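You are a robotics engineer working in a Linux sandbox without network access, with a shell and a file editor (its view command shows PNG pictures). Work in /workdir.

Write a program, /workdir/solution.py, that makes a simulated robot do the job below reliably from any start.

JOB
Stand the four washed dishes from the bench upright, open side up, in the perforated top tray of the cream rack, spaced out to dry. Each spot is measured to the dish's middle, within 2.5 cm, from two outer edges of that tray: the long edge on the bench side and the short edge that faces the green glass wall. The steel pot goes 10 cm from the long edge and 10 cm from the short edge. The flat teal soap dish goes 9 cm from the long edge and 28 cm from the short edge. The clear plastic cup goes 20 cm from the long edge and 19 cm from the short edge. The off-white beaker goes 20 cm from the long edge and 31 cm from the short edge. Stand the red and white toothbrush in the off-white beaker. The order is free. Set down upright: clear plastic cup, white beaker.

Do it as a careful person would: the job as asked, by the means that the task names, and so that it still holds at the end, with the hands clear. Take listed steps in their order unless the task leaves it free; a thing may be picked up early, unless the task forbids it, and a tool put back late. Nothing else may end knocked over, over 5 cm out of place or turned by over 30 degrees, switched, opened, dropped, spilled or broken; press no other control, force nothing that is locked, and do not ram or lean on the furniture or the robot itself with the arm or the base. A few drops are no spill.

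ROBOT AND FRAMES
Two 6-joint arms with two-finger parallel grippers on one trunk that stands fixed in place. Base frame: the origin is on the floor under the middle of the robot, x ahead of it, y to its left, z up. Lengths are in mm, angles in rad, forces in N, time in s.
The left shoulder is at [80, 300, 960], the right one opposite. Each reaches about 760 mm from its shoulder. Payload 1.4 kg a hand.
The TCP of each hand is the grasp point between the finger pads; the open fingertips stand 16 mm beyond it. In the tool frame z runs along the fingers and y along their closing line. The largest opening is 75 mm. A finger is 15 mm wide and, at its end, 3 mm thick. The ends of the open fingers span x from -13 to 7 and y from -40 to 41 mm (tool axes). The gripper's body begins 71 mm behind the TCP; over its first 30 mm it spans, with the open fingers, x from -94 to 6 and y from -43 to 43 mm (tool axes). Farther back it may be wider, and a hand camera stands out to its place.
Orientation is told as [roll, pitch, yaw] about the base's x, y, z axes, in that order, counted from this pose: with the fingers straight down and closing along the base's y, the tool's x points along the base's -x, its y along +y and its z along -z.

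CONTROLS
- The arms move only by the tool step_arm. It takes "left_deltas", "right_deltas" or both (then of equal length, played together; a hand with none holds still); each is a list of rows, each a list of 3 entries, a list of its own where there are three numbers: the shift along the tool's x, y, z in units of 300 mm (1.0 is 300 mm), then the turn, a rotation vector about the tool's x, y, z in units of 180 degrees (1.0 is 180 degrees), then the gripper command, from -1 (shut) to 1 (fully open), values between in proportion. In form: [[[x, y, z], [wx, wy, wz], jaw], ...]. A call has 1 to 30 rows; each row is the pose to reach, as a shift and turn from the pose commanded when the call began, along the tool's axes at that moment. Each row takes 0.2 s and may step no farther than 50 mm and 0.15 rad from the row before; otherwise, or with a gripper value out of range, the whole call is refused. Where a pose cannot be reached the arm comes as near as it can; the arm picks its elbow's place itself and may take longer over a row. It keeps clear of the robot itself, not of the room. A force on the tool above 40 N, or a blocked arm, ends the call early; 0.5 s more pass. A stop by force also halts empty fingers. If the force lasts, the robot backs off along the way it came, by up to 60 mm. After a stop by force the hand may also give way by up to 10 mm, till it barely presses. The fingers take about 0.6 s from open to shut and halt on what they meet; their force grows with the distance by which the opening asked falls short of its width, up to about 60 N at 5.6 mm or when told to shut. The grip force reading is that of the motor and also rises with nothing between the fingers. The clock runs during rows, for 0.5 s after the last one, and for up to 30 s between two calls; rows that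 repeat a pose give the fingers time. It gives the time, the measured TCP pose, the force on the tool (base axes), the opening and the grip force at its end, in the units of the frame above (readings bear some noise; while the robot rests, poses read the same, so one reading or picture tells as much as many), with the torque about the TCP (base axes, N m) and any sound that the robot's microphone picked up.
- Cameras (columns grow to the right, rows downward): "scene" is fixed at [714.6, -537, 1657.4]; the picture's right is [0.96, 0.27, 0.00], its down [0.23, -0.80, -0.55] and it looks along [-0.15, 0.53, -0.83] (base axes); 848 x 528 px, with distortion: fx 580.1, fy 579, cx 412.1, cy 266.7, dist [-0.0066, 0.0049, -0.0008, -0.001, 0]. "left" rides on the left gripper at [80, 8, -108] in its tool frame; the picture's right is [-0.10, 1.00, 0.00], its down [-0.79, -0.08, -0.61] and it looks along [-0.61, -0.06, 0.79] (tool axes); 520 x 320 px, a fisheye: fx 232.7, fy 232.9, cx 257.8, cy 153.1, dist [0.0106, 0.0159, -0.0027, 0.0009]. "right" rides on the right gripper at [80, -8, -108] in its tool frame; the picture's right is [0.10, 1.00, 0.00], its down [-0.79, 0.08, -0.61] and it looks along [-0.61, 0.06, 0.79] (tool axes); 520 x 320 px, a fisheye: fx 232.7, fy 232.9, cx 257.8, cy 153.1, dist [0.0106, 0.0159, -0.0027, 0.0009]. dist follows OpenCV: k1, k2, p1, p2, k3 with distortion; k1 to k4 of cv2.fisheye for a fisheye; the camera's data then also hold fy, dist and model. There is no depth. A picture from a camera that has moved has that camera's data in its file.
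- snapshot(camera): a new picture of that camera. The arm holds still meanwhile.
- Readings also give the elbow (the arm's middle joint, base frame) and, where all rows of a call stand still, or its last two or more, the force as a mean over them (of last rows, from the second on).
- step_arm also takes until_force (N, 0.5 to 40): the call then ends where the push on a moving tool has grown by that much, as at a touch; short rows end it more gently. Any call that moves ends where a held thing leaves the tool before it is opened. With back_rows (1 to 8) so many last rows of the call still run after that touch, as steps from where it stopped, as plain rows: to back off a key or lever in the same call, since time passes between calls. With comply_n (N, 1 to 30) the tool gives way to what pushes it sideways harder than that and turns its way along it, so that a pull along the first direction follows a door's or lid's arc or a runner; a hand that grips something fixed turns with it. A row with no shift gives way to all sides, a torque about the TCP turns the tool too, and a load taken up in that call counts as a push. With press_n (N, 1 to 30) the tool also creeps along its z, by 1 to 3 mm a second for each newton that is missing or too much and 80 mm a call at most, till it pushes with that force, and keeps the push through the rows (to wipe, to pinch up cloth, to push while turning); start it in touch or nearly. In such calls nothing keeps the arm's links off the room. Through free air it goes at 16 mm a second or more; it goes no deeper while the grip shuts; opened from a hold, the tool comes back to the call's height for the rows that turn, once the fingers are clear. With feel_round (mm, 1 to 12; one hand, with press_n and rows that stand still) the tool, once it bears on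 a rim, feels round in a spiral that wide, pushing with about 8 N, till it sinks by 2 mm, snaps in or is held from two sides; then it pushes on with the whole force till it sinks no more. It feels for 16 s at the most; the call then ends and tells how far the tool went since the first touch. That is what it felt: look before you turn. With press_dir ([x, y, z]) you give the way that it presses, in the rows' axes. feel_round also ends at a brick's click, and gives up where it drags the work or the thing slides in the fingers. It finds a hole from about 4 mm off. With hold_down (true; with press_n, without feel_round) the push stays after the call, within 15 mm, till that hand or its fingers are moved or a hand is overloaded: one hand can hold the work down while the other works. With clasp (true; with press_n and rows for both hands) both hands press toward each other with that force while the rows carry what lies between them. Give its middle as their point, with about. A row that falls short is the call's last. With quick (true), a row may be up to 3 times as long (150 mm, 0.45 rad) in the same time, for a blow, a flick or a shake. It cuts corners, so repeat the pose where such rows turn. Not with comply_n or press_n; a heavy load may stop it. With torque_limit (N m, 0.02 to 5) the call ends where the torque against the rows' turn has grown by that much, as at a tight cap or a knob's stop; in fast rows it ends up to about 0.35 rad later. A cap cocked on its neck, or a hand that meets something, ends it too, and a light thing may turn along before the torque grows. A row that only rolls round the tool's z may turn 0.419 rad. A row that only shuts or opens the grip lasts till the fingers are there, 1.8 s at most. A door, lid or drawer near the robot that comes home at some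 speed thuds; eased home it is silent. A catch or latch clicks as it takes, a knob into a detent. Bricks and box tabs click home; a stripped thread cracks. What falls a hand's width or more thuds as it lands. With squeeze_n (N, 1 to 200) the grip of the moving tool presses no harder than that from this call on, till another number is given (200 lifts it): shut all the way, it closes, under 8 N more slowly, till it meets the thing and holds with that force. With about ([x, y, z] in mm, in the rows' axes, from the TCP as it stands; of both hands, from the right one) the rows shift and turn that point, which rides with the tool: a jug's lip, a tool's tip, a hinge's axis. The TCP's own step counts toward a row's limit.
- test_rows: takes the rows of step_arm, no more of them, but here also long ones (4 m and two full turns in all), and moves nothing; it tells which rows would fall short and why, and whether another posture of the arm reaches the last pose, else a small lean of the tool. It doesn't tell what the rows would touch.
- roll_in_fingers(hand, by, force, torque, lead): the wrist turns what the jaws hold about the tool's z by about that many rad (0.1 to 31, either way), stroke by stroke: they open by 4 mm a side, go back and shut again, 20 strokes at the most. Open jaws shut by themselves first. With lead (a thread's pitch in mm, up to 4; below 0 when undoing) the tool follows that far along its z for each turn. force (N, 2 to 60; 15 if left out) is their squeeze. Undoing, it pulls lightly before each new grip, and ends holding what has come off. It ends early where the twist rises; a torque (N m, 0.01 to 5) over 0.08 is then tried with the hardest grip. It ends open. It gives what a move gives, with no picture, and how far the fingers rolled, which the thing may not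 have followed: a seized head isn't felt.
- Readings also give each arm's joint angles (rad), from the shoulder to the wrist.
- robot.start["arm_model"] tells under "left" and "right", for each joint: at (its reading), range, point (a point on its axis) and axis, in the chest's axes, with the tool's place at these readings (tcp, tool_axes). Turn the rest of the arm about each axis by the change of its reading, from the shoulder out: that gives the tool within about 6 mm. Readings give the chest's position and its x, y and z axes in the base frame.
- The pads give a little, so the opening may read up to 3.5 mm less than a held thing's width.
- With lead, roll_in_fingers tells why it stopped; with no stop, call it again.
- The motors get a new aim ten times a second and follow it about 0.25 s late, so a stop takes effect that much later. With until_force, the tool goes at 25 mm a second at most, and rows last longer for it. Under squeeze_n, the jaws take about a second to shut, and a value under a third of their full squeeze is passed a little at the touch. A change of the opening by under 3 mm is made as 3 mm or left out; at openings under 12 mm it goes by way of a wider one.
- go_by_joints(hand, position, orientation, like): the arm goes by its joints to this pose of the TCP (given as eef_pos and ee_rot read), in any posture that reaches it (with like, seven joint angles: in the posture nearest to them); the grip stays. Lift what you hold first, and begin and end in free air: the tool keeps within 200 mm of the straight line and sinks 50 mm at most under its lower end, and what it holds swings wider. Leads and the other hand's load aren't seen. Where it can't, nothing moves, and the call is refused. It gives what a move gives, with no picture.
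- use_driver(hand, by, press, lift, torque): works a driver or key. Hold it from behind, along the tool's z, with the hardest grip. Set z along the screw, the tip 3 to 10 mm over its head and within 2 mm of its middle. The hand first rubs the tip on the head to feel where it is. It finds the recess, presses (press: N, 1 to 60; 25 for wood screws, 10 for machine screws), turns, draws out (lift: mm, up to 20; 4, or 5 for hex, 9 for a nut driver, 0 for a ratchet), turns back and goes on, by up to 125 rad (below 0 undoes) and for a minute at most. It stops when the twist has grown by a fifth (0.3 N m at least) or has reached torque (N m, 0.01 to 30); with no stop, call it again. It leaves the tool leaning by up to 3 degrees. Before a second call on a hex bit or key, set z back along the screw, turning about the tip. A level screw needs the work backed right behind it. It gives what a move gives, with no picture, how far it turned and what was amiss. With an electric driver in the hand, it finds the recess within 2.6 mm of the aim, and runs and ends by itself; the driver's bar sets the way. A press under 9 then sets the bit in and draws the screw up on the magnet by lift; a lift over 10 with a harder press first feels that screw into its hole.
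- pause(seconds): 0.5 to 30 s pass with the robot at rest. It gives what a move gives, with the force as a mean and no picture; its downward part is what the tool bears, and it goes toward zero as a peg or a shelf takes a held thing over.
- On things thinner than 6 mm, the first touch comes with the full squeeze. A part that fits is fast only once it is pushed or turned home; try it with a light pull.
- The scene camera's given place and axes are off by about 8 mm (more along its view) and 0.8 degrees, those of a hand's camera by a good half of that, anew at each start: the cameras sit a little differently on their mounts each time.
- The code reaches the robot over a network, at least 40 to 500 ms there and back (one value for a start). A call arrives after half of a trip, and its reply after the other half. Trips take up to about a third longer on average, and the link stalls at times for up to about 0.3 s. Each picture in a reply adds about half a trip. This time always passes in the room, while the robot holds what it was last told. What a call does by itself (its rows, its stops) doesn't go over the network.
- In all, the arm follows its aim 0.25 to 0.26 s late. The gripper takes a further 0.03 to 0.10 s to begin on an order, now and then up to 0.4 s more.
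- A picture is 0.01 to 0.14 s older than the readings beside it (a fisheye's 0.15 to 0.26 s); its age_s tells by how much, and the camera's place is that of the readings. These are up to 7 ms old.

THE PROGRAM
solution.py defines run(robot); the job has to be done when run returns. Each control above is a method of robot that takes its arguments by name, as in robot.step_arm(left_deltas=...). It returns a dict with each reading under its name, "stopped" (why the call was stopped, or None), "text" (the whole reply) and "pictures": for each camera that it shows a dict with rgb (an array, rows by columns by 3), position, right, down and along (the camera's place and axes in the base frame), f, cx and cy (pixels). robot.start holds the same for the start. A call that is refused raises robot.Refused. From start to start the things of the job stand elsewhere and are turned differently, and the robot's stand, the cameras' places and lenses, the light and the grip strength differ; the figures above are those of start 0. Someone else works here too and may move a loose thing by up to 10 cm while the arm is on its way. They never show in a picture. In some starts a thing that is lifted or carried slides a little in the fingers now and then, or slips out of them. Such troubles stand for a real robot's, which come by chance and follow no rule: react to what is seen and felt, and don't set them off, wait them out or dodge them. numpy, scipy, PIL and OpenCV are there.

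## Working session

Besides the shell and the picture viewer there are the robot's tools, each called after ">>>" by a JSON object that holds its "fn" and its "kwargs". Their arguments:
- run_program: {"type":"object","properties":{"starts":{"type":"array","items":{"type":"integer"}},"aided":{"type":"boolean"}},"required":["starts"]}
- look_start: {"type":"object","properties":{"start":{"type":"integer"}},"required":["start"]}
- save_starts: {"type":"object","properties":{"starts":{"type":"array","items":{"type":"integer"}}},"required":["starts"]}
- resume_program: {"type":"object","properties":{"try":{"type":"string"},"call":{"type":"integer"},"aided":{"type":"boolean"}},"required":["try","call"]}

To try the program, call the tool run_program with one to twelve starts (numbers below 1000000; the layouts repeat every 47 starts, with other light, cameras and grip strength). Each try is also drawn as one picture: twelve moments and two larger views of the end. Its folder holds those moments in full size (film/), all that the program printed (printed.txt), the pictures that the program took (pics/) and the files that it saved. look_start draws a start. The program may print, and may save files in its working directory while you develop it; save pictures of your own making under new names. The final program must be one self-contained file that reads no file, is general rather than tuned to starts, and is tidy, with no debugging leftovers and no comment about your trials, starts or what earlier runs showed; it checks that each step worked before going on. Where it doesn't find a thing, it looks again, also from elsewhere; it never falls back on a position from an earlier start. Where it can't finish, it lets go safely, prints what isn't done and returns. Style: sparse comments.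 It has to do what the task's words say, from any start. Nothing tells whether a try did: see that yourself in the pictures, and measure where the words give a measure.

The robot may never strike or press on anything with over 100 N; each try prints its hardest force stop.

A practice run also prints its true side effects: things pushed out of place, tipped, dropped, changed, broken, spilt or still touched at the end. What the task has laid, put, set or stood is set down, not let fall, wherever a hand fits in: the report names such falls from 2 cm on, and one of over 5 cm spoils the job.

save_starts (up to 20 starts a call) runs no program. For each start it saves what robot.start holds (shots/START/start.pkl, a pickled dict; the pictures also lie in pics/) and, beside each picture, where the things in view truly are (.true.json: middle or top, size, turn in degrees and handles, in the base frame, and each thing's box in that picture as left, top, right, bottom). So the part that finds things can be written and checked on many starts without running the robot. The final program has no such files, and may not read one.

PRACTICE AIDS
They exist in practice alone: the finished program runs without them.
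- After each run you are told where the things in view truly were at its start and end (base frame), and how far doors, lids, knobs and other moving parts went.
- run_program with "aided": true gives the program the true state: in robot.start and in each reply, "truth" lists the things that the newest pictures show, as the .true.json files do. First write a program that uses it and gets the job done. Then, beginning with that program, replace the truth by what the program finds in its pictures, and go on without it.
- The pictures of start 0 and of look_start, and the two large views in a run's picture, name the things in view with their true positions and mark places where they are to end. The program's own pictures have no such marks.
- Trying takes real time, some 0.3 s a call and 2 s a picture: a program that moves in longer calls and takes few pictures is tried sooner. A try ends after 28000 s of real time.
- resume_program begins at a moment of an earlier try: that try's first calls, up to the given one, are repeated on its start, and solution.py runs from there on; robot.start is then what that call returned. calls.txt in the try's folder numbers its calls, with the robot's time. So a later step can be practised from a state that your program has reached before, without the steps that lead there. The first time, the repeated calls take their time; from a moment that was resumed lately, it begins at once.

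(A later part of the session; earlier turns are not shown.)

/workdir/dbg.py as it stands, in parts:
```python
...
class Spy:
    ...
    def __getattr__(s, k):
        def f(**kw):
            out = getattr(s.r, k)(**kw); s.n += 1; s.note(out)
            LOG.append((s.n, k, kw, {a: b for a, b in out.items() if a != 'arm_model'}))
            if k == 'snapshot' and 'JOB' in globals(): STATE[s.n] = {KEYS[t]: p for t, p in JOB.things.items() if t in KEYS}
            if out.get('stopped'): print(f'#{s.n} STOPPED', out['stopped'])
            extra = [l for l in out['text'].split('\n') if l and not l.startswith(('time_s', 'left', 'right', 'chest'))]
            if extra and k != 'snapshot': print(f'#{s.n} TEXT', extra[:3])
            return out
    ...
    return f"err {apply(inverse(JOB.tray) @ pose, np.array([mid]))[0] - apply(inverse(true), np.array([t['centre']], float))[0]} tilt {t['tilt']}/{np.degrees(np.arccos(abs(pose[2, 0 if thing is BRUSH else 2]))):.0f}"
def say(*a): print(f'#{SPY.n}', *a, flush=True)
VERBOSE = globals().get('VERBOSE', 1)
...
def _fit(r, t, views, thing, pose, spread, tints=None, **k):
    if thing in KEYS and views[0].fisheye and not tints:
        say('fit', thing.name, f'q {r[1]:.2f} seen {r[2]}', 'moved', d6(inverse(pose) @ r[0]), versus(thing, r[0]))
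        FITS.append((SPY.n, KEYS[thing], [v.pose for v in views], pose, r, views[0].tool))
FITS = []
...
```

>>> {"fn": "run_program", "kwargs": {"starts": [0,8,17,24,34,6], "aided": true}}

```text
start 0: the program crashed; ended at 331 s after 186 calls; force stops 0; side effects: none; picture: runs/010_start0/film.png
truly, at the start (base frame, mm): steel pot middle [678.0, -260.0, 826.0], turned -90.0 degrees; top rack tray top [390.0, -50.0, 820.0], turned -90.0 degrees; soap dish middle [748.0, 224.0, 808.0], turned -90.0 degrees; clear dosing cup middle [647.0, -110.0, 835.0], turned -90.0 degrees; white beaker middle [737.0, 40.0, 843.0], turned 60.0 degrees; old toothbrush middle [665.0, -47.0, 805.0], turned -90.0 degrees; yellow bench drawer middle [754.0, -347.0, 669.0], slid to 0.0 (shut 0.0, open 330.0); green bench drawer middle [754.0, 200.0, 669.0], slid to 0.0 (shut 0.0, open 330.0)
truly, at the end (base frame, mm): steel pot middle [423.0, -145.0, 846.0], turned -50.0 degrees; top rack tray top [390.0, -50.0, 820.0], turned -90.0 degrees; soap dish middle [439.0, 36.0, 828.0], turned -88.0 degrees; clear dosing cup middle [324.0, -51.0, 855.0], turned -90.0 degrees; white beaker middle [329.0, 65.0, 863.0], turned -18.0 degrees; old toothbrush middle [309.0, 76.0, 904.0], turned -106.0 degrees
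truly, parts that move: yellow bench drawer slides from 0 (shut) to 330 (open) mm: 0 at the start, 0 to 0 on the way, 0 at the end; green bench drawer slides from 0 (shut) to 330 (open) mm: 0 at the start, 0 to 0 on the way, 0 at the end
.6  0.6  1.1] err [ 3.8 -1.5 -4.2] tilt 3/1
#169    send 11 miss [-3.5 -1.   1.3] F [7.9, 1.9, -1.1] gap 6.0
#170    send 5 miss [-2.3 -1.7  1.8] F [5.0, 0.8, -2.1] gap 6.0
#171 fit steel pot q 0.42 seen 21 moved [ 0.9  2.5 -1.4  1.6  0.2  2.4] err [ 3.2  7.4 -5.2] tilt 2/2
#172    send 1 miss [-1.9  0.8  2.4] F [4.1, 0.4, -4.5] gap 6.0
#173    send 3 miss [-1.5  0.8  2.3] F [-2.2, -0.9, -0.8] gap 6.0
#174    send 1 miss [-2.2 -0.9 -2.5] F [-1.4, -0.5, -1.9] gap 6.0
#175    send 1 miss [-0.7 -0.6 -1.2] F [-4.5, -0.6, -3.1] gap 6.0
#176    send 3 miss [-0.3 -1.  -0.1] F [1.7, 0.8, -0.3] gap 6.0
#177    send 1 miss [-0.1 -0.5  0.3] F [-0.6, -0.2, 0.3] gap 6.0
#178    send 1 miss [2.1 0.3 2.3] F [0.9, -0.1, 0.8] gap 6.0
#179    send 1 miss [3.7 1.4 5. ] F [-0.1, 0.2, 2.3] gap 6.0
#180    send 1 miss [0.3 0.1 0.2] F [-1.8, -0.5, -0.1] gap 6.0
#180 down [ 4.   1.5 -5.3]
#181    send 4 miss [6.3 2.4 2.1] F [-0.4, 0.0, -0.2] gap 49.0
#181 grip 48.56 gap 49.0 F 0.1 miss [6.3 2.4 2.1]
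#182    send 3 miss [6.5 2.1 6.6] F [3.8, 1.7, 0.2] gap 49.0
#183    send 3 miss [3.9 1.1 6. ] F [-0.1, 0.5, -2.6] gap 49.0
#184 fit steel pot q 0.51 seen 23 moved [-4.2 -5.5 -2.3  0.   0.   0. ] err [ 0.3 -1.9 -2.6] tilt 0/0
#185    send 17 miss [-0.6  1.   5.8] F [1.6, -0.7, -0.2] gap 49.0
#186 SURVEY [('dish', [49.0, 88.0, 2.0], 'err [0.1 2.4 2.9] tilt 0/0'), ('beaker', [-62.0, 115.0, 1.0], 'err [-1.3  0.1 -0.1] tilt 0/0'), ('pot', [33.0, -97.0, -2.0], 'err [ 0.3 -1.9 -2.6] tilt 0/0'), ('toothbrush', [-79.0, 121.0, 77.0], 'err [ 7.3 -6.8 -4.9] tilt 28/18'), ('cup', [-65.0, 1.0, -0.0], 'err [ 1.3  1.5 -0.1] tilt 0/0')]
time 408.91206073760986 cpu 32.948647237 calls 186
Traceback (most recent call last):
  File "solution.py", line 1202, in run
    pickle.dump(dict(log=LOG, state=STATE, mounts=[a.given_mount for a in JOB.arms], fits=FITS, tray=JOB.tray, scene=JOB.scene.pose, errors=[a.errors for a in JOB.arms], start=dict(robot.start)), open('log.pkl', 'wb'))
    ~~~~~~~~~~~^^^^^^^^^^^^^^^^^^^^^^^^^^^^^^^^^^^^^^^^^^^^^^^^^^^^^^^^^^^^^^^^^^^^^^^^^^^^^^^^^^^^^^^^^^^^^^^^^^^^^^^^^^^^^^^^^^^^^^^^^^^^^^^^^^^^^^^^^^^^^^^^^^^^^^^^^^^^^^^^^^^^^^^^^^^^^^^^^^^^^^^^^^^^^^^^^^^^^^^^^^^
_pickle.PicklingError: Can't pickle <class '<run_path>.Fit'>: import of module '<run_path>' failed

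start 8: the program crashed; ended at 296 s after 185 calls; force stops 0; side effects: none; picture: runs/010_start8/film.png
truly, at the start (base frame, mm): steel pot middle [804.0, 154.0, 826.0], turned -45.0 degrees; top rack tray top [453.0, 99.0, 820.0], turned -45.0 degrees; soap dish middle [533.0, 313.0, 808.0], turned -45.0 degrees; clear dosing cup middle [677.0, 239.0, 835.0], turned -45.0 degrees; white beaker middle [659.0, 441.0, 843.0], turned 70.0 degrees; old toothbrush middle [645.0, 296.0, 805.0], turned -45.0 degrees; green bench drawer middle [533.0, 533.0, 669.0], slid to 0.0 (shut 0.0, open 330.0)
truly, at the end (base frame, mm): steel pot middle [542.0, 57.0, 846.0], turned -102.0 degrees; top rack tray top [453.0, 99.0, 820.0], turned -45.0 degrees; soap dish middle [423.0, 193.0, 828.0], turned -43.0 degrees; clear dosing cup middle [409.0, 53.0, 855.0], turned -36.0 degrees; white beaker middle [328.0, 138.0, 863.0], turned 74.0 degrees; old toothbrush middle [337.0, 157.0, 904.0], turned 150.0 degrees; green bench drawer middle [533.0, 533.0, 669.0], slid to 0.0 (shut 0.0, open 330.0)
truly, parts that move: green bench drawer slides from 0 (shut) to 330 (open) mm: 0 at the start, 0 to 0 on the way, 0 at the end; yellow bench drawer slides from 0 (shut) to 330 (open) mm: 0 at the start, 0 to 0 on the way, 0 at the end
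  -13.1] F [16.6, -3.3, -5.1] gap 6.4
#169    send 1 miss [-4.3  0.9 -6.8] F [-10.6, 2.0, -4.0] gap 6.4
#170    send 1 miss [ 3.9 -0.9 10.1] F [-6.0, 1.5, -3.2] gap 6.4
#171 fit steel pot q 0.51 seen 18 moved [  5.9   9.6 -10.3   8.2  -1.2   1.2] err [3.4 0.2 0.5] tilt 36/33
#172    send 13 miss [ 8.7 -1.   7.5] F [13.7, -3.4, 0.0] gap 6.4
#173    send 7 miss [ 5.5 -0.9  1.3] F [7.4, -1.3, -0.5] gap 6.4
#174 fit steel pot q 0.41 seen 18 moved [-0.4  0.4  0.   0.6  0.6 -0.3] err [-1.9 -1.3 -2.9] tilt 5/1
#175    send 2 miss [ 2.8  0.9 -0.4] F [-3.5, 0.8, -4.3] gap 6.4
#176    send 4 miss [ 0.5 -0.5  1.1] F [4.1, -1.6, -0.5] gap 6.4
#177    send 3 miss [ 0.3 -0.9  2.9] F [1.0, -1.5, -0.1] gap 6.4
#178    send 1 miss [ 0.9 -1.1  4.7] F [1.1, -0.8, 0.8] gap 6.4
#179    send 1 miss [-0.  -0.3  0.3] F [-1.9, 0.6, -2.1] gap 6.4
#179 down [ 0.9 -1.4  1.5]
#180    send 4 miss [ 4.5 -5.1  3. ] F [1.1, -0.2, -0.3] gap 48.4
#180 grip 48.56 gap 48.4 F 0.1 miss [ 4.5 -5.1  3. ]
#181    send 4 miss [ 1.6 -2.6  8.3] F [-3.4, 1.3, -3.1] gap 48.4
#182    send 3 miss [ 3.2 -3.6 12.9] F [2.9, -1.6, -1.0] gap 48.4
#183 fit steel pot q 0.43 seen 25 moved [ 0.2  0.  -2.2  0.   0.   0. ] err [-0.1  2.5 -2.4] tilt 0/0
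#184    send 13 miss [-1.7 -0.4  7.9] F [3.7, 2.4, 3.2] gap 48.4
#185 SURVEY [('dish', [44.0, 89.0, 1.0], 'err [-1.7  1.4  1.9] tilt 0/0'), ('beaker', [-64.0, 116.0, 1.0], 'err [-3.6  0.5 -0.1] tilt 0/0'), ('pot', [33.0, -90.0, -2.0], 'err [-0.1  2.5 -2.4] tilt 0/0'), ('toothbrush', [-47.0, 119.0, 84.0], 'err [-11.1  -6.4   1.6] tilt 28/18'), ('cup', [-67.0, -4.0, -0.0], 'err [-3.2 -2.7 -0.1] tilt 0/0')]
time 368.2978706359863 cpu 35.688371144 calls 185
Traceback (most recent call last):
  File "solution.py", line 1202, in run
    pickle.dump(dict(log=LOG, state=STATE, mounts=[a.given_mount for a in JOB.arms], fits=FITS, tray=JOB.tray, scene=JOB.scene.pose, errors=[a.errors for a in JOB.arms], start=dict(robot.start)), open('log.pkl', 'wb'))
    ~~~~~~~~~~~^^^^^^^^^^^^^^^^^^^^^^^^^^^^^^^^^^^^^^^^^^^^^^^^^^^^^^^^^^^^^^^^^^^^^^^^^^^^^^^^^^^^^^^^^^^^^^^^^^^^^^^^^^^^^^^^^^^^^^^^^^^^^^^^^^^^^^^^^^^^^^^^^^^^^^^^^^^^^^^^^^^^^^^^^^^^^^^^^^^^^^^^^^^^^^^^^^^^^^^^^^^
_pickle.PicklingError: Can't pickle <class '<run_path>.Fit'>: import of module '<run_path>' failed

start 17: the program crashed; ended at 235 s after 115 calls; force stops 0; side effects: none; picture: runs/010_start17/film.png
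truly, at the start (base frame, mm): steel pot middle [728.0, -210.0, 826.0], turned -90.0 degrees; top rack tray top [440.0, 0.0, 820.0], turned -90.0 degrees; soap dish middle [754.0, 308.0, 808.0], turned -90.0 degrees; clear dosing cup middle [697.0, -60.0, 835.0], turned -90.0 degrees; white beaker middle [759.0, 120.0, 843.0], turned -127.0 degrees; old toothbrush middle [715.0, 3.0, 805.0], turned -90.0 degrees
truly, at the end (base frame, mm): steel pot middle [728.0, -210.0, 826.0], turned -90.0 degrees; top rack tray top [440.0, 0.0, 820.0], turned -90.0 degrees; soap dish middle [482.0, 71.0, 828.0], turned 176.0 degrees; clear dosing cup middle [374.0, 0.0, 855.0], turned -90.0 degrees; white beaker middle [759.0, 120.0, 843.0], turned -127.0 degrees; old toothbrush middle [715.0, 3.0, 805.0], turned -90.0 degrees
truly, parts that move: frosted sliding door slides from 0 (shut) to 650 (open) mm: 650 at the start, 650 to 650 on the way, 650 at the end; green bench drawer slides from 0 (shut) to 330 (open) mm: 0 at the start, 0 to 0 on the way, 0 at the end; yellow bench drawer slides from 0 (shut) to 330 (open) mm: 0 at the start, 0 to 0 on the way, 0 at the end
0, 120.0, -20.0], 'err [-0.2 -0.3 -0.8] tilt 0/0'), ('pot', [288.0, -210.0, -20.0], 'err [-0.4  0.2 -0.2] tilt 0/0'), ('toothbrush', [275.0, -0.0, -20.0], 'err [-0.  -0.3  0. ] tilt 90/90'), ('cup', [-69.0, 3.0, 1.0], 'err [-3.1  3.3  1.5] tilt 0/0')]
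#107 PLAN beaker ('left', 'cost 7.2 tilt 70 askew 0', [-3.0, 2.0, 73.0])
#108    send 13 miss [-3.1  0.2  1.8] F [-8.7, 0.6, -0.7] gap 75.0
#109    send 6 miss [ 0.   0.7 -0.1] F [0.1, 0.7, -0.1] gap 75.0
#110 fit beaker q 0.27 seen 23 moved [-1.6 -0.7 -2.8  0.   0.   0. ] err [-1.8 -1.  -3.6] tilt 0/0
the beaker is not where it was
#112    send 4 miss [ 0.3  0.2 -1.2] F [-6.1, 0.7, 1.2] gap 75.0
#112 grip 75.0 gap 75.0 F 0.1 miss [ 0.3  0.2 -1.2]
#113    send 4 miss [ 1.8 -0.7  0.6] F [8.4, -1.9, -2.1] gap 75.0
#114    send 16 miss [ 2.4 -2.4  1.5] F [1.0, 1.1, -0.1] gap 75.0
#115 SURVEY [('dish', [44.0, 89.0, 1.0], 'err [ 2.1 18.3  1.3] tilt 0/0'), ('beaker', [319.0, 120.0, -20.0], 'err [-0.1 -0.4 -0.8] tilt 0/0'), ('pot', [288.0, -210.0, -20.0], 'err [-0.3  0.2 -0.2] tilt 0/0'), ('toothbrush', [275.0, -0.0, -20.0], 'err [ 0.1 -0.3  0. ] tilt 90/90'), ('cup', [-69.0, 3.0, 1.0], 'err [-3.1  3.3  1.5] tilt 0/0')]
#115 PLAN toothbrush None
Traceback (most recent call last):
  File "solution.py", line 1198, in run
    JOB = Job(SPY); JOB.work()
                    ~~~~~~~~^^
  File "solution.py", line 1125, in work
    self.place(plan, self.pick(plan))
                     ~~~~~~~~~^^^^^^
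  File "solution.py", line 1056, in pick
    arm, thing = plan.arm, plan.thing
                 ^^^^^^^^
AttributeError: 'NoneType' object has no attribute 'arm'

time 260.9636764526367 cpu 24.678822693 calls 115
Traceback (most recent call last):
  File "solution.py", line 1202, in run
    pickle.dump(dict(log=LOG, state=STATE, mounts=[a.given_mount for a in JOB.arms], fits=FITS, tray=JOB.tray, scene=JOB.scene.pose, errors=[a.errors for a in JOB.arms], start=dict(robot.start)), open('log.pkl', 'wb'))
    ~~~~~~~~~~~^^^^^^^^^^^^^^^^^^^^^^^^^^^^^^^^^^^^^^^^^^^^^^^^^^^^^^^^^^^^^^^^^^^^^^^^^^^^^^^^^^^^^^^^^^^^^^^^^^^^^^^^^^^^^^^^^^^^^^^^^^^^^^^^^^^^^^^^^^^^^^^^^^^^^^^^^^^^^^^^^^^^^^^^^^^^^^^^^^^^^^^^^^^^^^^^^^^^^^^^^^^
_pickle.PicklingError: Can't pickle <class '<run_path>.Fit'>: import of module '<run_path>' failed

start 24: the program crashed; ended at 218 s after 123 calls; force stops 0; side effects: brush cup tipped; picture: runs/010_start24/film.png
truly, at the start (base frame, mm): steel pot middle [728.0, -210.0, 826.0], turned -90.0 degrees; top rack tray top [440.0, 0.0, 820.0], turned -90.0 degrees; soap dish middle [707.0, 261.0, 808.0], turned -90.0 degrees; clear dosing cup middle [697.0, -60.0, 835.0], turned -90.0 degrees; white beaker middle [810.0, 128.0, 843.0], turned -41.0 degrees; old toothbrush middle [715.0, 3.0, 805.0], turned -90.0 degrees
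truly, at the end (base frame, mm): steel pot middle [728.0, -210.0, 826.0], turned -90.0 degrees; top rack tray top [440.0, 0.0, 820.0], turned -90.0 degrees; soap dish middle [489.0, 89.0, 828.0], turned -131.0 degrees; clear dosing cup middle [376.0, -3.0, 855.0], turned -62.0 degrees; white beaker middle [814.0, 132.0, 829.0], turned -61.0 degrees; old toothbrush middle [715.0, 3.0, 805.0], turned -90.0 degrees
truly, parts that move: frosted sliding door slides from 0 (shut) to 650 (open) mm: 650 at the start, 650 to 650 on the way, 650 at the end; green bench drawer slides from 0 (shut) to 330 (open) mm: 0 at the start, 0 to 0 on the way, 0 at the end; yellow bench drawer slides from 0 (shut) to 330 (open) mm: 0 at the start, 0 to 0 on the way, 0 at the end
'err [-212.6  114.    13.2] tilt 87/0'), ('pot', [288.0, -209.0, -20.0], 'err [-0.2  1.1 -0.2] tilt 0/0'), ('toothbrush', [274.0, -1.0, -20.0], 'err [-0.7 -0.9  0. ] tilt 90/90'), ('cup', [-63.0, 2.0, -0.0], 'err [1.2 5.5 0.2] tilt 0/0')]
#115 PLAN beaker ('left', 'cost 0.2 tilt 25 askew 0', [-2.0, -1.0, 66.0])
#116    send 9 miss [ 0.8 -1.5 -0.5] F [-13.1, -0.1, -4.9] gap 75.0
#117    send 4 miss [ 0.3 -1.1 -1. ] F [-13.0, 2.6, -3.0] gap 75.0
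#118 fit beaker q 0.09 seen 29 moved [ 1.2 -1.9 -0.2  0.   0.   0. ] err [-211.4  112.2   13. ] tilt 87/0
the beaker is not where it was
#120    send 4 miss [ 0.4 -1.6 -0.8] F [-7.4, 2.0, -1.7] gap 75.0
#120 grip 75.0 gap 75.0 F 0.1 miss [ 0.4 -1.6 -0.8]
#121    send 4 miss [1.6 0.2 1.8] F [7.2, -1.3, 0.6] gap 75.0
#122    send 11 miss [-0.   0.5  0.3] F [3.5, 2.3, 3.3] gap 75.0
#123 SURVEY [('dish', [45.0, 86.0, 2.0], 'err [-3.6 -2.7  2.6] tilt 0/0'), ('beaker', [162.0, 246.0, -20.0], 'err [-212.4  114.    13.2] tilt 87/0'), ('pot', [288.0, -209.0, -20.0], 'err [-0.1  1.1 -0.2] tilt 0/0'), ('toothbrush', [274.0, -1.0, -20.0], 'err [-0.7 -0.8  0. ] tilt 90/90'), ('cup', [-63.0, 2.0, -0.0], 'err [1.2 5.5 0.2] tilt 0/0')]
#123 PLAN toothbrush None
Traceback (most recent call last):
  File "solution.py", line 1198, in run
    JOB = Job(SPY); JOB.work()
                    ~~~~~~~~^^
  File "solution.py", line 1125, in work
    self.place(plan, self.pick(plan))
                     ~~~~~~~~~^^^^^^
  File "solution.py", line 1056, in pick
    arm, thing = plan.arm, plan.thing
                 ^^^^^^^^
AttributeError: 'NoneType' object has no attribute 'arm'

time 249.77804493904114 cpu 24.006213393 calls 123
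Traceback (most recent call last):
  File "solution.py", line 1202, in run
    pickle.dump(dict(log=LOG, state=STATE, mounts=[a.given_mount for a in JOB.arms], fits=FITS, tray=JOB.tray, scene=JOB.scene.pose, errors=[a.errors for a in JOB.arms], start=dict(robot.start)), open('log.pkl', 'wb'))
    ~~~~~~~~~~~^^^^^^^^^^^^^^^^^^^^^^^^^^^^^^^^^^^^^^^^^^^^^^^^^^^^^^^^^^^^^^^^^^^^^^^^^^^^^^^^^^^^^^^^^^^^^^^^^^^^^^^^^^^^^^^^^^^^^^^^^^^^^^^^^^^^^^^^^^^^^^^^^^^^^^^^^^^^^^^^^^^^^^^^^^^^^^^^^^^^^^^^^^^^^^^^^^^^^^^^^^^
_pickle.PicklingError: Can't pickle <class '<run_path>.Fit'>: import of module '<run_path>' failed

start 34: the program crashed; ended at 355 s after 213 calls; force stops 0; side effects: none; picture: runs/010_start34/film.png
truly, at the start (base frame, mm): steel pot middle [507.0, -521.0, 826.0], turned -135.0 degrees; top rack tray top [453.0, -170.0, 820.0], turned -135.0 degrees; soap dish middle [815.0, -177.0, 808.0], turned -135.0 degrees; clear dosing cup middle [592.0, -394.0, 835.0], turned -135.0 degrees; white beaker middle [769.0, -365.0, 843.0], turned -46.0 degrees; old toothbrush middle [649.0, -362.0, 805.0], turned -135.0 degrees; yellow bench drawer middle [500.0, -637.0, 669.0], slid to 0.0 (shut 0.0, open 330.0)
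truly, at the end (base frame, mm): steel pot middle [416.0, -254.0, 846.0], turned -113.0 degrees; top rack tray top [453.0, -170.0, 820.0], turned -135.0 degrees; soap dish middle [554.0, -136.0, 828.0], turned -144.0 degrees; clear dosing cup middle [408.0, -125.0, 855.0], turned -135.0 degrees; white beaker middle [496.0, -37.0, 863.0], turned 29.0 degrees; old toothbrush middle [482.0, -58.0, 903.0], turned 61.0 degrees; yellow bench drawer middle [500.0, -637.0, 669.0], slid to 0.0 (shut 0.0, open 330.0)
truly, parts that move: yellow bench drawer slides from 0 (shut) to 330 (open) mm: 0 at the start, 0 to 0 on the way, 0 at the end; green bench drawer slides from 0 (shut) to 330 (open) mm: 0 at the start, 0 to 0 on the way, 0 at the end
-0.7 -4.2 -2.1] tilt 9/11
#196    send 15 miss [-7.8  1.9  2.2] F [-1.7, -0.2, -3.5] gap 3.7
#197    send 6 miss [-1.   3.3  3.7] F [3.0, 0.8, -1.0] gap 3.7
#198 fit steel pot q 0.50 seen 16 moved [ -2.6   9.4 -17.9  10.3   1.8  -1.6] err [-1.7  1.3 -3.3] tilt 10/11
#199    send 5 miss [-2.5  1.7  0.6] F [0.3, -1.0, -3.4] gap 3.7
#200    send 3 miss [-0.8 -0.3  2.7] F [0.6, 0.6, 0.8] gap 3.7
#201    send 1 miss [-1.4  1.2 -1.6] F [-2.4, -3.6, -1.4] gap 3.7
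#202    send 1 miss [-1.1  0.6 -2.4] F [-1.0, -1.6, -2.2] gap 3.7
#203    send 1 miss [-1.1  0.5 -2.3] F [-2.7, -1.9, -2.7] gap 3.7
#204    send 4 miss [ 0.9  2.2 -0.8] F [-0.1, -1.1, 0.5] gap 3.7
#205    send 1 miss [1.8 1.9 1.9] F [-0.6, -0.5, 2.2] gap 3.7
#206    send 1 miss [2.7 1.9 5.5] F [-0.3, -0.4, 3.5] gap 3.7
#207    send 1 miss [-0.2  1.2  0.1] F [-0.9, -0.9, 1.5] gap 3.7
#207 down [ 2.5  3.1 -1.4]
#208    send 4 miss [5.2 0.6 3.5] F [-0.7, -1.6, -0.7] gap 48.6
#208 grip 48.56 gap 48.6 F 0.0 miss [5.2 0.6 3.5]
#209    send 3 miss [4.5 1.  3.5] F [1.2, -0.5, -3.2] gap 48.6
#210    send 3 miss [2.9 1.4 5.1] F [-0.2, -1.8, -2.6] gap 48.6
#211 fit steel pot q 0.49 seen 17 moved [ 4.9  2.2 -0.8  0.   0.   0. ] err [-2.4  0.5 -1. ] tilt 0/0
#212    send 14 miss [ 3.8 -7.1 -2.1] F [-4.1, 3.9, -3.6] gap 48.6
#213 SURVEY [('dish', [43.0, 95.0, 2.0], 'err [-4.9 -0.3  2.5] tilt 0/0'), ('beaker', [-64.0, 124.0, 2.0], 'err [-0.8 -0.5  1. ] tilt 0/0'), ('pot', [31.0, -85.0, -1.0], 'err [-2.4  0.5 -1. ] tilt 0/0'), ('toothbrush', [-54.0, 112.0, 86.0], 'err [-0.6  9.   1.9] tilt 26/18'), ('cup', [-68.0, 0.0, 1.0], 'err [-4.3  0.5  0.9] tilt 0/0')]
time 439.511607170105 cpu 37.569351721 calls 213
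Traceback (most recent call last):
  File "solution.py", line 1202, in run
    pickle.dump(dict(log=LOG, state=STATE, mounts=[a.given_mount for a in JOB.arms], fits=FITS, tray=JOB.tray, scene=JOB.scene.pose, errors=[a.errors for a in JOB.arms], start=dict(robot.start)), open('log.pkl', 'wb'))
    ~~~~~~~~~~~^^^^^^^^^^^^^^^^^^^^^^^^^^^^^^^^^^^^^^^^^^^^^^^^^^^^^^^^^^^^^^^^^^^^^^^^^^^^^^^^^^^^^^^^^^^^^^^^^^^^^^^^^^^^^^^^^^^^^^^^^^^^^^^^^^^^^^^^^^^^^^^^^^^^^^^^^^^^^^^^^^^^^^^^^^^^^^^^^^^^^^^^^^^^^^^^^^^^^^^^^^^
_pickle.PicklingError: Can't pickle <class '<run_path>.Fit'>: import of module '<run_path>' failed

start 6: the program crashed; ended at 291 s after 182 calls; force stops 0; side effects: none; picture: runs/010_start6/film.png
truly, at the start (base frame, mm): steel pot middle [728.0, -260.0, 826.0], turned -90.0 degrees; top rack tray top [440.0, -50.0, 820.0], turned -90.0 degrees; soap dish middle [653.0, 245.0, 808.0], turned -90.0 degrees; clear dosing cup middle [697.0, -110.0, 835.0], turned -90.0 degrees; white beaker middle [718.0, 38.0, 843.0], turned 62.0 degrees; old toothbrush middle [715.0, -47.0, 805.0], turned -90.0 degrees
truly, at the end (base frame, mm): steel pot middle [479.0, -142.0, 846.0], turned -66.0 degrees; top rack tray top [440.0, -50.0, 820.0], turned -90.0 degrees; soap dish middle [487.0, 39.0, 828.0], turned -121.0 degrees; clear dosing cup middle [375.0, -51.0, 855.0], turned -111.0 degrees; white beaker middle [375.0, 68.0, 863.0], turned 10.0 degrees; old toothbrush middle [715.0, -47.0, 805.0], turned -90.0 degrees
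truly, parts that move: frosted sliding door slides from 0 (shut) to 650 (open) mm: 650 at the start, 650 to 650 on the way, 650 at the end; green bench drawer slides from 0 (shut) to 330 (open) mm: 0 at the start, 0 to 0 on the way, 0 at the end; yellow bench drawer slides from 0 (shut) to 330 (open) mm: 0 at the start, 0 to 0 on the way, 0 at the end
.0, -2.4] gap 7.0
#165 fit steel pot q 0.38 seen 22 moved [-1.1 -3.2  6.7 -4.3  0.3 -0.8] err [ 5.2 -1.1 -3.4] tilt 1/5
#166    send 11 miss [-4.5 -1.1  1. ] F [9.3, 0.5, -1.6] gap 7.0
#167    send 6 miss [ 0.1 -0.3  4.7] F [0.6, -0.4, -2.6] gap 7.0
#168 fit steel pot q 0.47 seen 21 moved [-0.1  2.6  2.1  4.2 -1.2 -2. ] err [ 2.2  5.2 -2. ] tilt 5/5
#169    send 3 miss [-0.5  1.   4.5] F [-3.2, -1.8, -3.7] gap 7.0
#170    send 3 miss [0.2 0.3 2. ] F [1.0, -1.2, -0.1] gap 7.0
#171    send 1 miss [-0.2  0.2 -0.1] F [0.4, -0.2, 0.0] gap 7.0
#172    send 2 miss [-0.5  0.3 -1.1] F [1.2, 0.0, 0.0] gap 7.0
#173    send 1 miss [1.3 0.6 0.6] F [0.0, -0.9, 0.3] gap 7.0
#174    send 1 miss [2.7 1.4 3.3] F [-1.8, -1.7, 3.0] gap 7.0
#175    send 1 miss [5.7 2.5 6.7] F [0.1, -1.5, 5.9] gap 7.0
#176    send 1 miss [2.1 0.8 0.7] F [0.8, -0.6, 1.7] gap 7.0
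#176 down [ 7.7  3.3 -3.2]
#177    send 4 miss [8.3 3.5 3.3] F [-0.1, -0.9, 1.2] gap 48.9
#177 grip 48.56 gap 48.9 F 0.1 miss [8.3 3.5 3.3]
#178    send 3 miss [0.8 1.4 0.8] F [4.1, 1.0, -2.9] gap 48.9
#179    send 3 miss [ 2.5 -0.1  2.8] F [0.4, 1.2, -2.6] gap 48.9
#180 fit steel pot q 0.41 seen 22 moved [ 1.4 -4.5 -2.6  0.   0.   0. ] err [-2.5 -1.2 -2.8] tilt 0/0
#181    send 16 miss [0.6 0.6 2.4] F [0.6, 0.1, -1.4] gap 48.9
#182 SURVEY [('dish', [45.0, 86.0, 3.0], 'err [-1.6 -2.5  3.2] tilt 0/0'), ('beaker', [-66.0, 124.0, -0.0], 'err [-1.3  6.3 -1.2] tilt 0/0'), ('pot', [36.0, -93.0, -3.0], 'err [-2.5 -1.2 -2.8] tilt 0/0'), ('toothbrush', [273.0, -0.0, -20.0], 'err [-1.6 -0.1  0. ] tilt 90/90'), ('cup', [-65.0, 1.0, 1.0], 'err [0.1 1.6 1.4] tilt 0/0')]
time 342.07056307792664 cpu 33.004499222 calls 182
Traceback (most recent call last):
  File "solution.py", line 1202, in run
    pickle.dump(dict(log=LOG, state=STATE, mounts=[a.given_mount for a in JOB.arms], fits=FITS, tray=JOB.tray, scene=JOB.scene.pose, errors=[a.errors for a in JOB.arms], start=dict(robot.start)), open('log.pkl', 'wb'))
    ~~~~~~~~~~~^^^^^^^^^^^^^^^^^^^^^^^^^^^^^^^^^^^^^^^^^^^^^^^^^^^^^^^^^^^^^^^^^^^^^^^^^^^^^^^^^^^^^^^^^^^^^^^^^^^^^^^^^^^^^^^^^^^^^^^^^^^^^^^^^^^^^^^^^^^^^^^^^^^^^^^^^^^^^^^^^^^^^^^^^^^^^^^^^^^^^^^^^^^^^^^^^^^^^^^^^^^
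_pickle.PicklingError: Can't pickle <class '<run_path>.Fit'>: import of module '<run_path>' failed
```

```bash
cd /workdir && python3 - <<'EOF'
p='/workdir/dbg.py'; s=open(p).read()
s=s.replace("pose, r, views[0].tool))","pose, tuple(r), views[0].tool))")
s=s.replace("def say(*a): print(f'#{SPY.n}', *a, flush=True)","OUT = open('dbg.txt', 'w'); _print = print\ndef print(*a):\n    _print(f'#{SPY.n}', *a); say(*a)\ndef say(*a): _print(f'#{SPY.n}', *a, file=OUT, flush=True)")
s=s.replace("print(f'#{s.n} STOPPED', out['stopped'])","print('STOPPED', out['stopped'])").replace("print(f'#{s.n} TEXT', extra[:3])","say('TEXT', extra[:3])")
open(p,'w').write(s)
EOF
for s in 17 24 6; do echo == $s; grep -v "send\|SURVEY\|CAL\|^ \|Trace\|Error" runs/010_start$s/printed.txt | cut -c1-150 | grep -v "dish\|^$" | head -42; done
```

```text
== 17
#47 grip 0 gap 2.1 F 53.9 miss [ 0.5  1.3 -2.9]
#60 down [ 3.6 -0.8 -1.9]
#61 grip 31 gap 30.6 F 0.1 miss [-0.4  0.1 -0.6]
#66 PLAN clear cup ('right', 'cost 5.4 tilt 50 askew 0', [-3.0, -31.0, 74.0])
#69 fit clear cup q 0.49 seen 29 moved [-2.5 -0.3 -3.4  0.   0.   0. ] err [-1.7 -0.7 -3.2] tilt 0/0
#71 fit clear cup q 0.39 seen 29 moved [-0.4 -1.7  0.3  0.   0.   0. ] err [-2.1 -2.4 -2.8] tilt 0/0
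#75 grip 0 gap 5.3 F 7.9 miss [ 0.1 -1.7 -0.9]
#78 fit clear cup q 0.49 seen 23 moved [-2.6 -0.5  3.1  0.7  1.3  1.1] err [-4.8 -1.1 -0.4] tilt 2/2
#81 fit clear cup q 0.48 seen 23 moved [ 3.  -1.7  0.3 -1.  -0.5 -1.3] err [-2.2  1.7  3. ] tilt 3/1
#85 down [-0.4  0.3  3.8]
#86 grip 32.81 gap 32.4 F 0.1 miss [-1.1 -1.4 -2.3]
#89 fit clear cup q 0.35 seen 29 moved [-2.1  3.3  1.2  0.   0.   0. ] err [-3.1  3.3  1.5] tilt 0/0
#91 PLAN beaker ('left', 'cost 7.2 tilt 70 askew 0', [-3.0, 2.0, 73.0])
#94 fit beaker q 0.28 seen 23 moved [-1.2 -0.5 -1.9  0.   0.   0. ] err [-1.3 -0.9 -2.6] tilt 0/0
the beaker is not where it was
#96 grip 75.0 gap 75.0 F 0.1 miss [1.3 0.8 1.2]
#99 PLAN beaker ('left', 'cost 7.2 tilt 70 askew 0', [-3.0, 2.0, 73.0])
#102 fit beaker q 0.27 seen 24 moved [-2.3 -0.8 -2.2  0.   0.   0. ] err [-2.4 -1.1 -3. ] tilt 0/0
the beaker is not where it was
#104 grip 75.0 gap 75.0 F 0.1 miss [ 1.3 -2.9 -2. ]
#107 PLAN beaker ('left', 'cost 7.2 tilt 70 askew 0', [-3.0, 2.0, 73.0])
#110 fit beaker q 0.27 seen 23 moved [-1.6 -0.7 -2.8  0.   0.   0. ] err [-1.8 -1.  -3.6] tilt 0/0
the beaker is not where it was
#112 grip 75.0 gap 75.0 F 0.1 miss [ 0.3  0.2 -1.2]
#115 PLAN toothbrush None
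time 260.9636764526367 cpu 24.678822693 calls 115
== 24
#47 grip 0 gap 2.1 F 27.4 miss [ 2.   1.1 -0.9]
#59 down [ 2.2 -1.   1.5]
#60 grip 31 gap 31.2 F 0.1 miss [ 1.4 -1.   0.5]
#65 PLAN clear cup ('right', 'cost 5.9 tilt 60 askew 0', [-30.0, 7.0, 72.0])
#68 fit clear cup q 0.39 seen 29 moved [-0.9  1.8 -0.9  0.   0.   0. ] err [ 0.5  2.  -0.7] tilt 0/0
#70 fit clear cup q 0.47 seen 29 moved [-0.2  0.1 -0.3  0.   0.   0. ] err [ 0.3  2.1 -0.9] tilt 0/0
#73 grip 0 gap 6.3 F 7.4 miss [ 1.4 -0.1 -1.9]
#76 fit clear cup q 0.46 seen 22 moved [-2.3 -1.8  2.1 -0.1 -1.1  2. ] err [-0.  -4.1 -0.7] tilt 1/1
#79 fit clear cup q 0.38 seen 22 moved [ 2.4  3.   0.3  0.1 -1.9  1. ] err [-0.1  6.1  1. ] tilt 1/2
#85 down [ 2.9  1.8 -0.6]
#86 grip 32.81 gap 32.4 F 0.1 miss [0.1 0.1 0.2]
#89 fit clear cup q 0.38 seen 29 moved [ 4.9  0.  -0.   0.   0.   0. ] err [1.2 5.5 0.2] tilt 0/0
#91 PLAN beaker ('left', 'cost 14.4 tilt 72 askew 50', [-34.0, -8.0, 83.0])
#94 fit beaker q 0.43 seen 27 moved [-2.2  3.   0.9  0.   0.   0. ] err [-1.9  2.7  0.2] tilt 0/0
#96 fit beaker q 0.48 seen 27 moved [-0.2 -0.4  0.1  0.   0.   0. ] err [-2.   2.3  0.3] tilt 0/0
#99 grip 0 gap 0.0 F 27.2 miss [ 0.6 -2.3  1.4]
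#101 fit beaker q 0.12 seen 18 moved [ 0.5 -0.6 -1.5 -1.9 -1.2 -0. ] err [ 3.1 13.8 68.7] tilt 87/50
#101 fit beaker q 0.13 seen 18 moved [ 0.3  0.3 -1.7 -1.9 -1.6  0.2] err [ 2.8 14.6 68.5] tilt 87/50
the beaker is not in the hand
#104 grip 32.18 gap 32.1 F 0.1 miss [-1.1 -1.2  1.2]
#107 PLAN beaker ('left', 'cost 0.4 tilt 35 askew 0', [-2.0, 0.0, 66.0])
#110 fit beaker q 0.08 seen 29 moved [0.2 3.4 0.5 0.  0.  0. ] err [-199.1  -68.4   13.8] tilt 87/0
the beaker is not where it was
#112 grip 75.0 gap 75.0 F 0.0 miss [ 0.2 -2.6 -0.1]
#115 PLAN beaker ('left', 'cost 0.2 tilt 25 askew 0', [-2.0, -1.0, 66.0])
#118 fit beaker q 0.09 seen 29 moved [ 1.2 -1.9 -0.2  0.   0.   0. ] err [-211.4  112.2   13. ] tilt 87/0
the beaker is not where it was
#120 grip 75.0 gap 75.0 F 0.1 miss [ 0.4 -1.6 -0.8]
#123 PLAN toothbrush None
time 249.77804493904114 cpu 24.006213393 calls 123
== 6
#51 grip 0 gap 2.2 F 27.1 miss [-3.7  0.8 -3.9]
#63 down [ 2.1 -1.7  1.6]
#64 grip 31 gap 30.5 F 0.0 miss [ 0.3 -0.6 -2.4]
#69 PLAN clear cup ('right', 'cost 2.6 tilt 60 askew 0', [-2.0, -3.0, 50.0])
#72 fit clear cup q 0.43 seen 29 moved [-0.7  4.4 -0.6  0.   0.   0. ] err [-0.5  3.9 -0.3] tilt 0/0
#74 fit clear cup q 0.35 seen 29 moved [ 0.5  1.7 -1.2  0.   0.   0. ] err [ 0.   5.6 -1.5] tilt 0/0
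#77 grip 0 gap 58.6 F 8.6 miss [ 0.7  1.  -1.4]
#79 fit clear cup q 0.35 seen 18 moved [ 0.9 -3.7  2.1  0.3 -2.4 -0.7] err [ 0.  -1.7 -0.7] tilt 1/2
#82 fit clear cup q 0.32 seen 18 moved [ 4.2  4.5  6.   5.6 -4.9 -0.1] err [-0.6  4.   2.5] tilt 8/8
#87 down [2.9 2.1 1.5]
#88 grip 75.0 gap 75.1 F 0.1 miss [-0.8 -0.3 -0.2]
#91 fit clear cup q 0.36 seen 29 moved [1.7 1.3 1.2 0.  0.  0. ] err [0.1 1.6 1.4] tilt 0/0
#93 PLAN beaker ('left', 'cost 3.4 tilt 70 askew 0', [-2.0, 3.0, 73.0])
#96 fit beaker q 0.37 seen 29 moved [-2.2 -0.3  2.4  0.   0.   0. ] err [-2.9 -0.5  1.6] tilt 0/0
#98 fit beaker q 0.41 seen 29 moved [-0.  -0.1 -0.6  0.   0.   0. ] err [-2.9 -0.6  1.1] tilt 0/0
#101 grip 0 gap 61.0 F 13.6 miss [ 0.4 -0.7 -0.1]
#104 fit beaker q 0.40 seen 23 moved [ 3.3 -3.2  1.6 -4.2 -3.8  0.5] err [-2.   1.9  4. ] tilt 1/4
#107 fit beaker q 0.42 seen 23 moved [ 0.5 -0.1  0.2 -0.5 -0.4  0.9] err [-0.5  2.8  0.7] tilt 5/1
#114 down [ 0.6 -1.8  2.6]
#115 grip 75.0 gap 74.5 F 0.2 miss [-0.4 -0.1 -1.3]
#118 fit beaker q 0.34 seen 29 moved [-2.8  3.3 -0.4  0.   0.   0. ] err [-1.3  6.3 -1.2] tilt 0/0
#120 PLAN toothbrush ('right', 'cost 2.4 tilt 40 askew 0', [-75.0, 0.0, 17.0])
#123 fit toothbrush q 0.35 seen 15 moved [8.4 0.3 1.6 0.  0.  0.6] err [6.8 0.1 1.6] tilt 90/90
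#125 fit toothbrush q 0.29 seen 15 moved [-0.5 -1.1 -0.5  0.   0.   0.1] err [ 6.3 -0.9  1.1] tilt 90/90
the toothbrush is not where it was
#127 grip 34 gap 33.2 F 0.0 miss [2.6 0.2 3.7]
#130 PLAN toothbrush ('right', 'cost 2.4 tilt 40 askew 0', [-75.0, 0.0, 17.0])
#133 fit toothbrush q 0.30 seen 15 moved [2.8 1.5 1.9 0.  0.  0.5] err [1.2 1.3 1.9] tilt 90/90
the toothbrush is not where it was
#135 grip 34 gap 33.2 F 0.1 miss [2.9 2.2 1.2]
#138 PLAN toothbrush ('right', 'cost 2.4 tilt 40 askew 0', [-75.0, 0.0, 17.0])
#141 fit toothbrush q 0.31 seen 15 moved [ 6.4  2.2  2.6  0.   0.  -0. ] err [4.8 2.1 2.6] tilt 90/90
#143 fit toothbrush q 0.30 seen 15 moved [-1.7 -3.1 -0.9  0.   0.  -0.1] err [ 3.  -1.   1.7] tilt 90/90
the toothbrush is not where it was
#145 grip 34 gap 33.2 F 0.0 miss [2.7 0.5 2.8]
#148 PLAN steel pot ('right', 'cost 2.4 tilt 40 askew 0', [-51.0, 43.0, 40.0])
#151 fit steel pot q 0.38 seen 22 moved [-3.  -0.4 -2.6  0.   0.   0. ] err [-3.7  0.2 -2.8] tilt 0/0
#153 fit steel pot q 0.42 seen 22 moved [ 0.3  1.2 -0.8  0.   0.   0. ] err [-3.4  1.4 -3.6] tilt 0/0
#162 grip 0 gap 7.0 F 53.0 miss [-0.1 -0.3 -8.2]
#165 fit steel pot q 0.38 seen 22 moved [-1.1 -3.2  6.7 -4.3  0.3 -0.8] err [ 5.2 -1.1 -3.4] tilt 1/5
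#168 fit steel pot q 0.47 seen 21 moved [-0.1  2.6  2.1  4.2 -1.2 -2. ] err [ 2.2  5.2 -2. ] tilt 5/5
#176 down [ 7.7  3.3 -3.2]
```

```bash
cd /workdir && for s in 17 0 8 34 24 6; do echo == $s; grep  "dish" runs/010_start$s/printed.txt | grep -v SURVEY | cut -c1-150 ; done; ls runs/010_start17/pics/*.png | sed 's/.*\///' | tr '\n' ' '
```

```text
== 17
#36 PLAN soap dish ('left', 'cost 4.9 tilt 53 askew 0', [-25.0, -59.0, 21.0])
#39 fit soap dish q 0.61 seen 32 moved [-5.4 -0.4 -1.7  0.   0.  -1.3] err [-5.3 -0.8 -1.2] tilt 0/0
#41 fit soap dish q 0.61 seen 32 moved [-0.3  2.2 -0.5  0.   0.  -1. ] err [-5.5  1.4 -1.8] tilt 0/0
#50 fit soap dish q 0.40 seen 26 moved [-5.   3.3  3.4  3.6  1.9  3.1] err [-24.7  11.2  -8.8] tilt 7/4
#53 fit soap dish q 0.50 seen 25 moved [ 5.5 -0.6  3.5  4.   2.6 -5.2] err [ 6.4 17.4 -5.8] tilt 6/5
#64 fit soap dish q 0.41 seen 32 moved [0.9 0.9 0.8 0.  0.  0.4] err [ 2.1 18.3  1.3] tilt 0/0
== 0
#36 PLAN soap dish ('left', 'cost 5.1 tilt 39 askew 20', [-45.0, 6.0, 20.0])
#39 fit soap dish q 0.62 seen 28 moved [10.2 -0.1  3.6  0.   0.   0.3] err [-46.8  15.7   4.1] tilt 0/0
#41 fit soap dish q 0.13 seen 26 moved [ 5.5 -6.2  2.4  0.   0.   0.3] err [-53.4  12.4   6.5] tilt 0/0
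the soap dish is not where it was
#46 PLAN soap dish ('left', 'cost 11.0 tilt 52 askew 30', [-48.0, 9.0, 20.0])
#49 fit soap dish q 0.55 seen 29 moved [-1.6  1.7  2.6  0.   0.   0.4] err [-1.7  2.   3.1] tilt 0/0
#51 fit soap dish q 0.54 seen 28 moved [-0.4  0.4 -0.   0.   0.  -0.1] err [-2.1  2.3  3. ] tilt 0/0
#58 fit soap dish q 0.51 seen 22 moved [ 0.2 -0.8  6.2  0.  -5.6  0.1] err [-0.1  3.7  3. ] tilt 35/35
#61 fit soap dish q 0.61 seen 22 moved [-1.1  0.2  0.5 -0.3 -0.3 -1.6] err [-1. -0.  2.] tilt 1/1
#70 fit soap dish q 0.62 seen 28 moved [ 6.1 -1.6  2.4  0.   0.   1.8] err [0.1 2.4 2.9] tilt 0/0
== 8
#37 PLAN soap dish ('left', 'cost 7.0 tilt 28 askew 0', [-15.0, 61.0, 23.0])
#40 fit soap dish q 0.60 seen 30 moved [ 7.3  1.   0.7  0.   0.  -0.1] err [-48.    4.2   1.2] tilt 0/0
#42 fit soap dish q 0.22 seen 28 moved [-5.   0.3 -2.   0.   0.  -0.8] err [-76.3   5.1  -0.8] tilt 0/0
the soap dish is not where it was
#47 PLAN soap dish ('left', 'cost 1.8 tilt 28 askew 0', [-42.0, 9.0, 23.0])
#50 fit soap dish q 0.59 seen 28 moved [-0.6  4.4  0.1  0.   0.   0.3] err [-1.1  5.   0.6] tilt 0/0
#52 fit soap dish q 0.58 seen 28 moved [ 1.5  2.2 -1.1  0.   0.   0.3] err [ 0.4  7.2 -0.6] tilt 0/0
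#57 fit soap dish q 0.60 seen 22 moved [ 0.8  0.6  2.9 -0.2 -5.6 -1.6] err [ 0.7  6.  -0.2] tilt 6/6
#60 fit soap dish q 0.62 seen 22 moved [ 0.2 -0.4 -0.4 -0.1 -0.7 -0.2] err [-3.2  1.4  0.8] tilt 1/1
#69 fit soap dish q 0.62 seen 29 moved [ 0.5 -0.9  1.4  0.   0.   1.4] err [-1.7  1.4  1.9] tilt 0/0
== 34
#37 PLAN soap dish ('right', 'cost 13.1 tilt 50 askew 30', [-32.0, -61.0, 19.0])
#40 fit soap dish q 0.59 seen 32 moved [-5.8 -2.7  0.3  0.   0.   0.4] err [-4.9 -2.7  0.8] tilt 0/0
#42 fit soap dish q 0.58 seen 30 moved [ 0.1 -0.8 -0.2  0.   0.  -0.3] err [-4.8 -3.5  0.7] tilt 0/0
#51 fit soap dish q 0.16 seen 22 moved [ 6.2 -3.5 -2.  -2.3 -1.  -3. ] err [-24.2  13.4  -3.8] tilt 35/28
#51 fit soap dish q 0.38 seen 18 moved [ 23.2 -15.7  10.6   9.4   4.6 -17.2] err [-9.6 -5.5  5.8] tilt 35/37
#54 fit soap dish q 0.55 seen 18 moved [ 4.  -3.3 -4.5 -3.2 -3.7 -4.2] err [-6.1 -2.5  4.2] tilt 6/5
#62 fit soap dish q 0.55 seen 28 moved [-0.5  5.1  2.   0.   0.  -4.8] err [-4.9 -0.3  2.5] tilt 0/0
== 24
#36 PLAN soap dish ('left', 'cost 3.4 tilt 31 askew 10', [-44.0, -7.0, 22.0])
#39 fit soap dish q 0.59 seen 28 moved [-0.1 -2.6  2.   0.   0.  -0.8] err [-0.9 -1.5  2.5] tilt 0/0
#41 fit soap dish q 0.58 seen 26 moved [-1.3  1.9 -0.4  0.   0.  -0.6] err [-2.2  0.4  2.2] tilt 0/0
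#50 fit soap dish q 0.60 seen 20 moved [ 0.2 -0.7  4.   1.1 -5.6  0.3] err [-3.  -2.6  1.9] tilt 16/16
#53 fit soap dish q 0.64 seen 20 moved [ 0.   0.4 -0.9  0.4  0.   0.9] err [-3.1 -2.   2. ] tilt 0/1
#63 fit soap dish q 0.63 seen 28 moved [ 4.2 -1.3  2.1  0.   0.  -0.8] err [-3.6 -2.7  2.6] tilt 0/0
== 6
#38 PLAN soap dish ('left', 'cost 1.6 tilt 22 askew 0', [-42.0, -7.0, 23.0])
#41 fit soap dish q 0.59 seen 28 moved [ 4.5 -4.7  3.3  0.   0.  -1.1] err [ 2.5 -1.8  3.8] tilt 0/0
#43 fit soap dish q 0.57 seen 26 moved [-0.9  2.1  0.2  0.   0.   0.2] err [1.6 0.3 4. ] tilt 0/0
#54 fit soap dish q 0.61 seen 20 moved [ 0.5  0.1  6.1  1.4 -6.3  1. ] err [ 2.3 -1.1  1.6] tilt 4/5
#57 fit soap dish q 0.62 seen 20 moved [-0.2  0.2  0.1  0.2  0.  -0.1] err [-0.3 -2.7  0.8] tilt 1/0
#67 fit soap dish q 0.62 seen 28 moved [ 3.8 -1.9  2.7  0.   0.  -1. ] err [-1.6 -2.5  3.2] tilt 0/0
000_left.png 000_right.png 000_scene.png 008_left.png 011_left.png 014_left.png 017_left.png 019_left.png 022_left.png 024_left.png 028_right.png 031_right.png 034_right.png 037_right.png 040_right.png 043_right.png 045_right.png 048_scene.png 049_scene.png 053_left.png 055_left.png 066_left.png 070_left.png 083_left.png 086_scene.png 089_right.png 092_right.png 100_right.png 104_right.png 113_right.png 115_scene.png 118_left.png 119_left.png 124_scene.png 127_left.png 128_left.png 133_scene.png 136_left.png 137_left.png 142_scene.png 
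```

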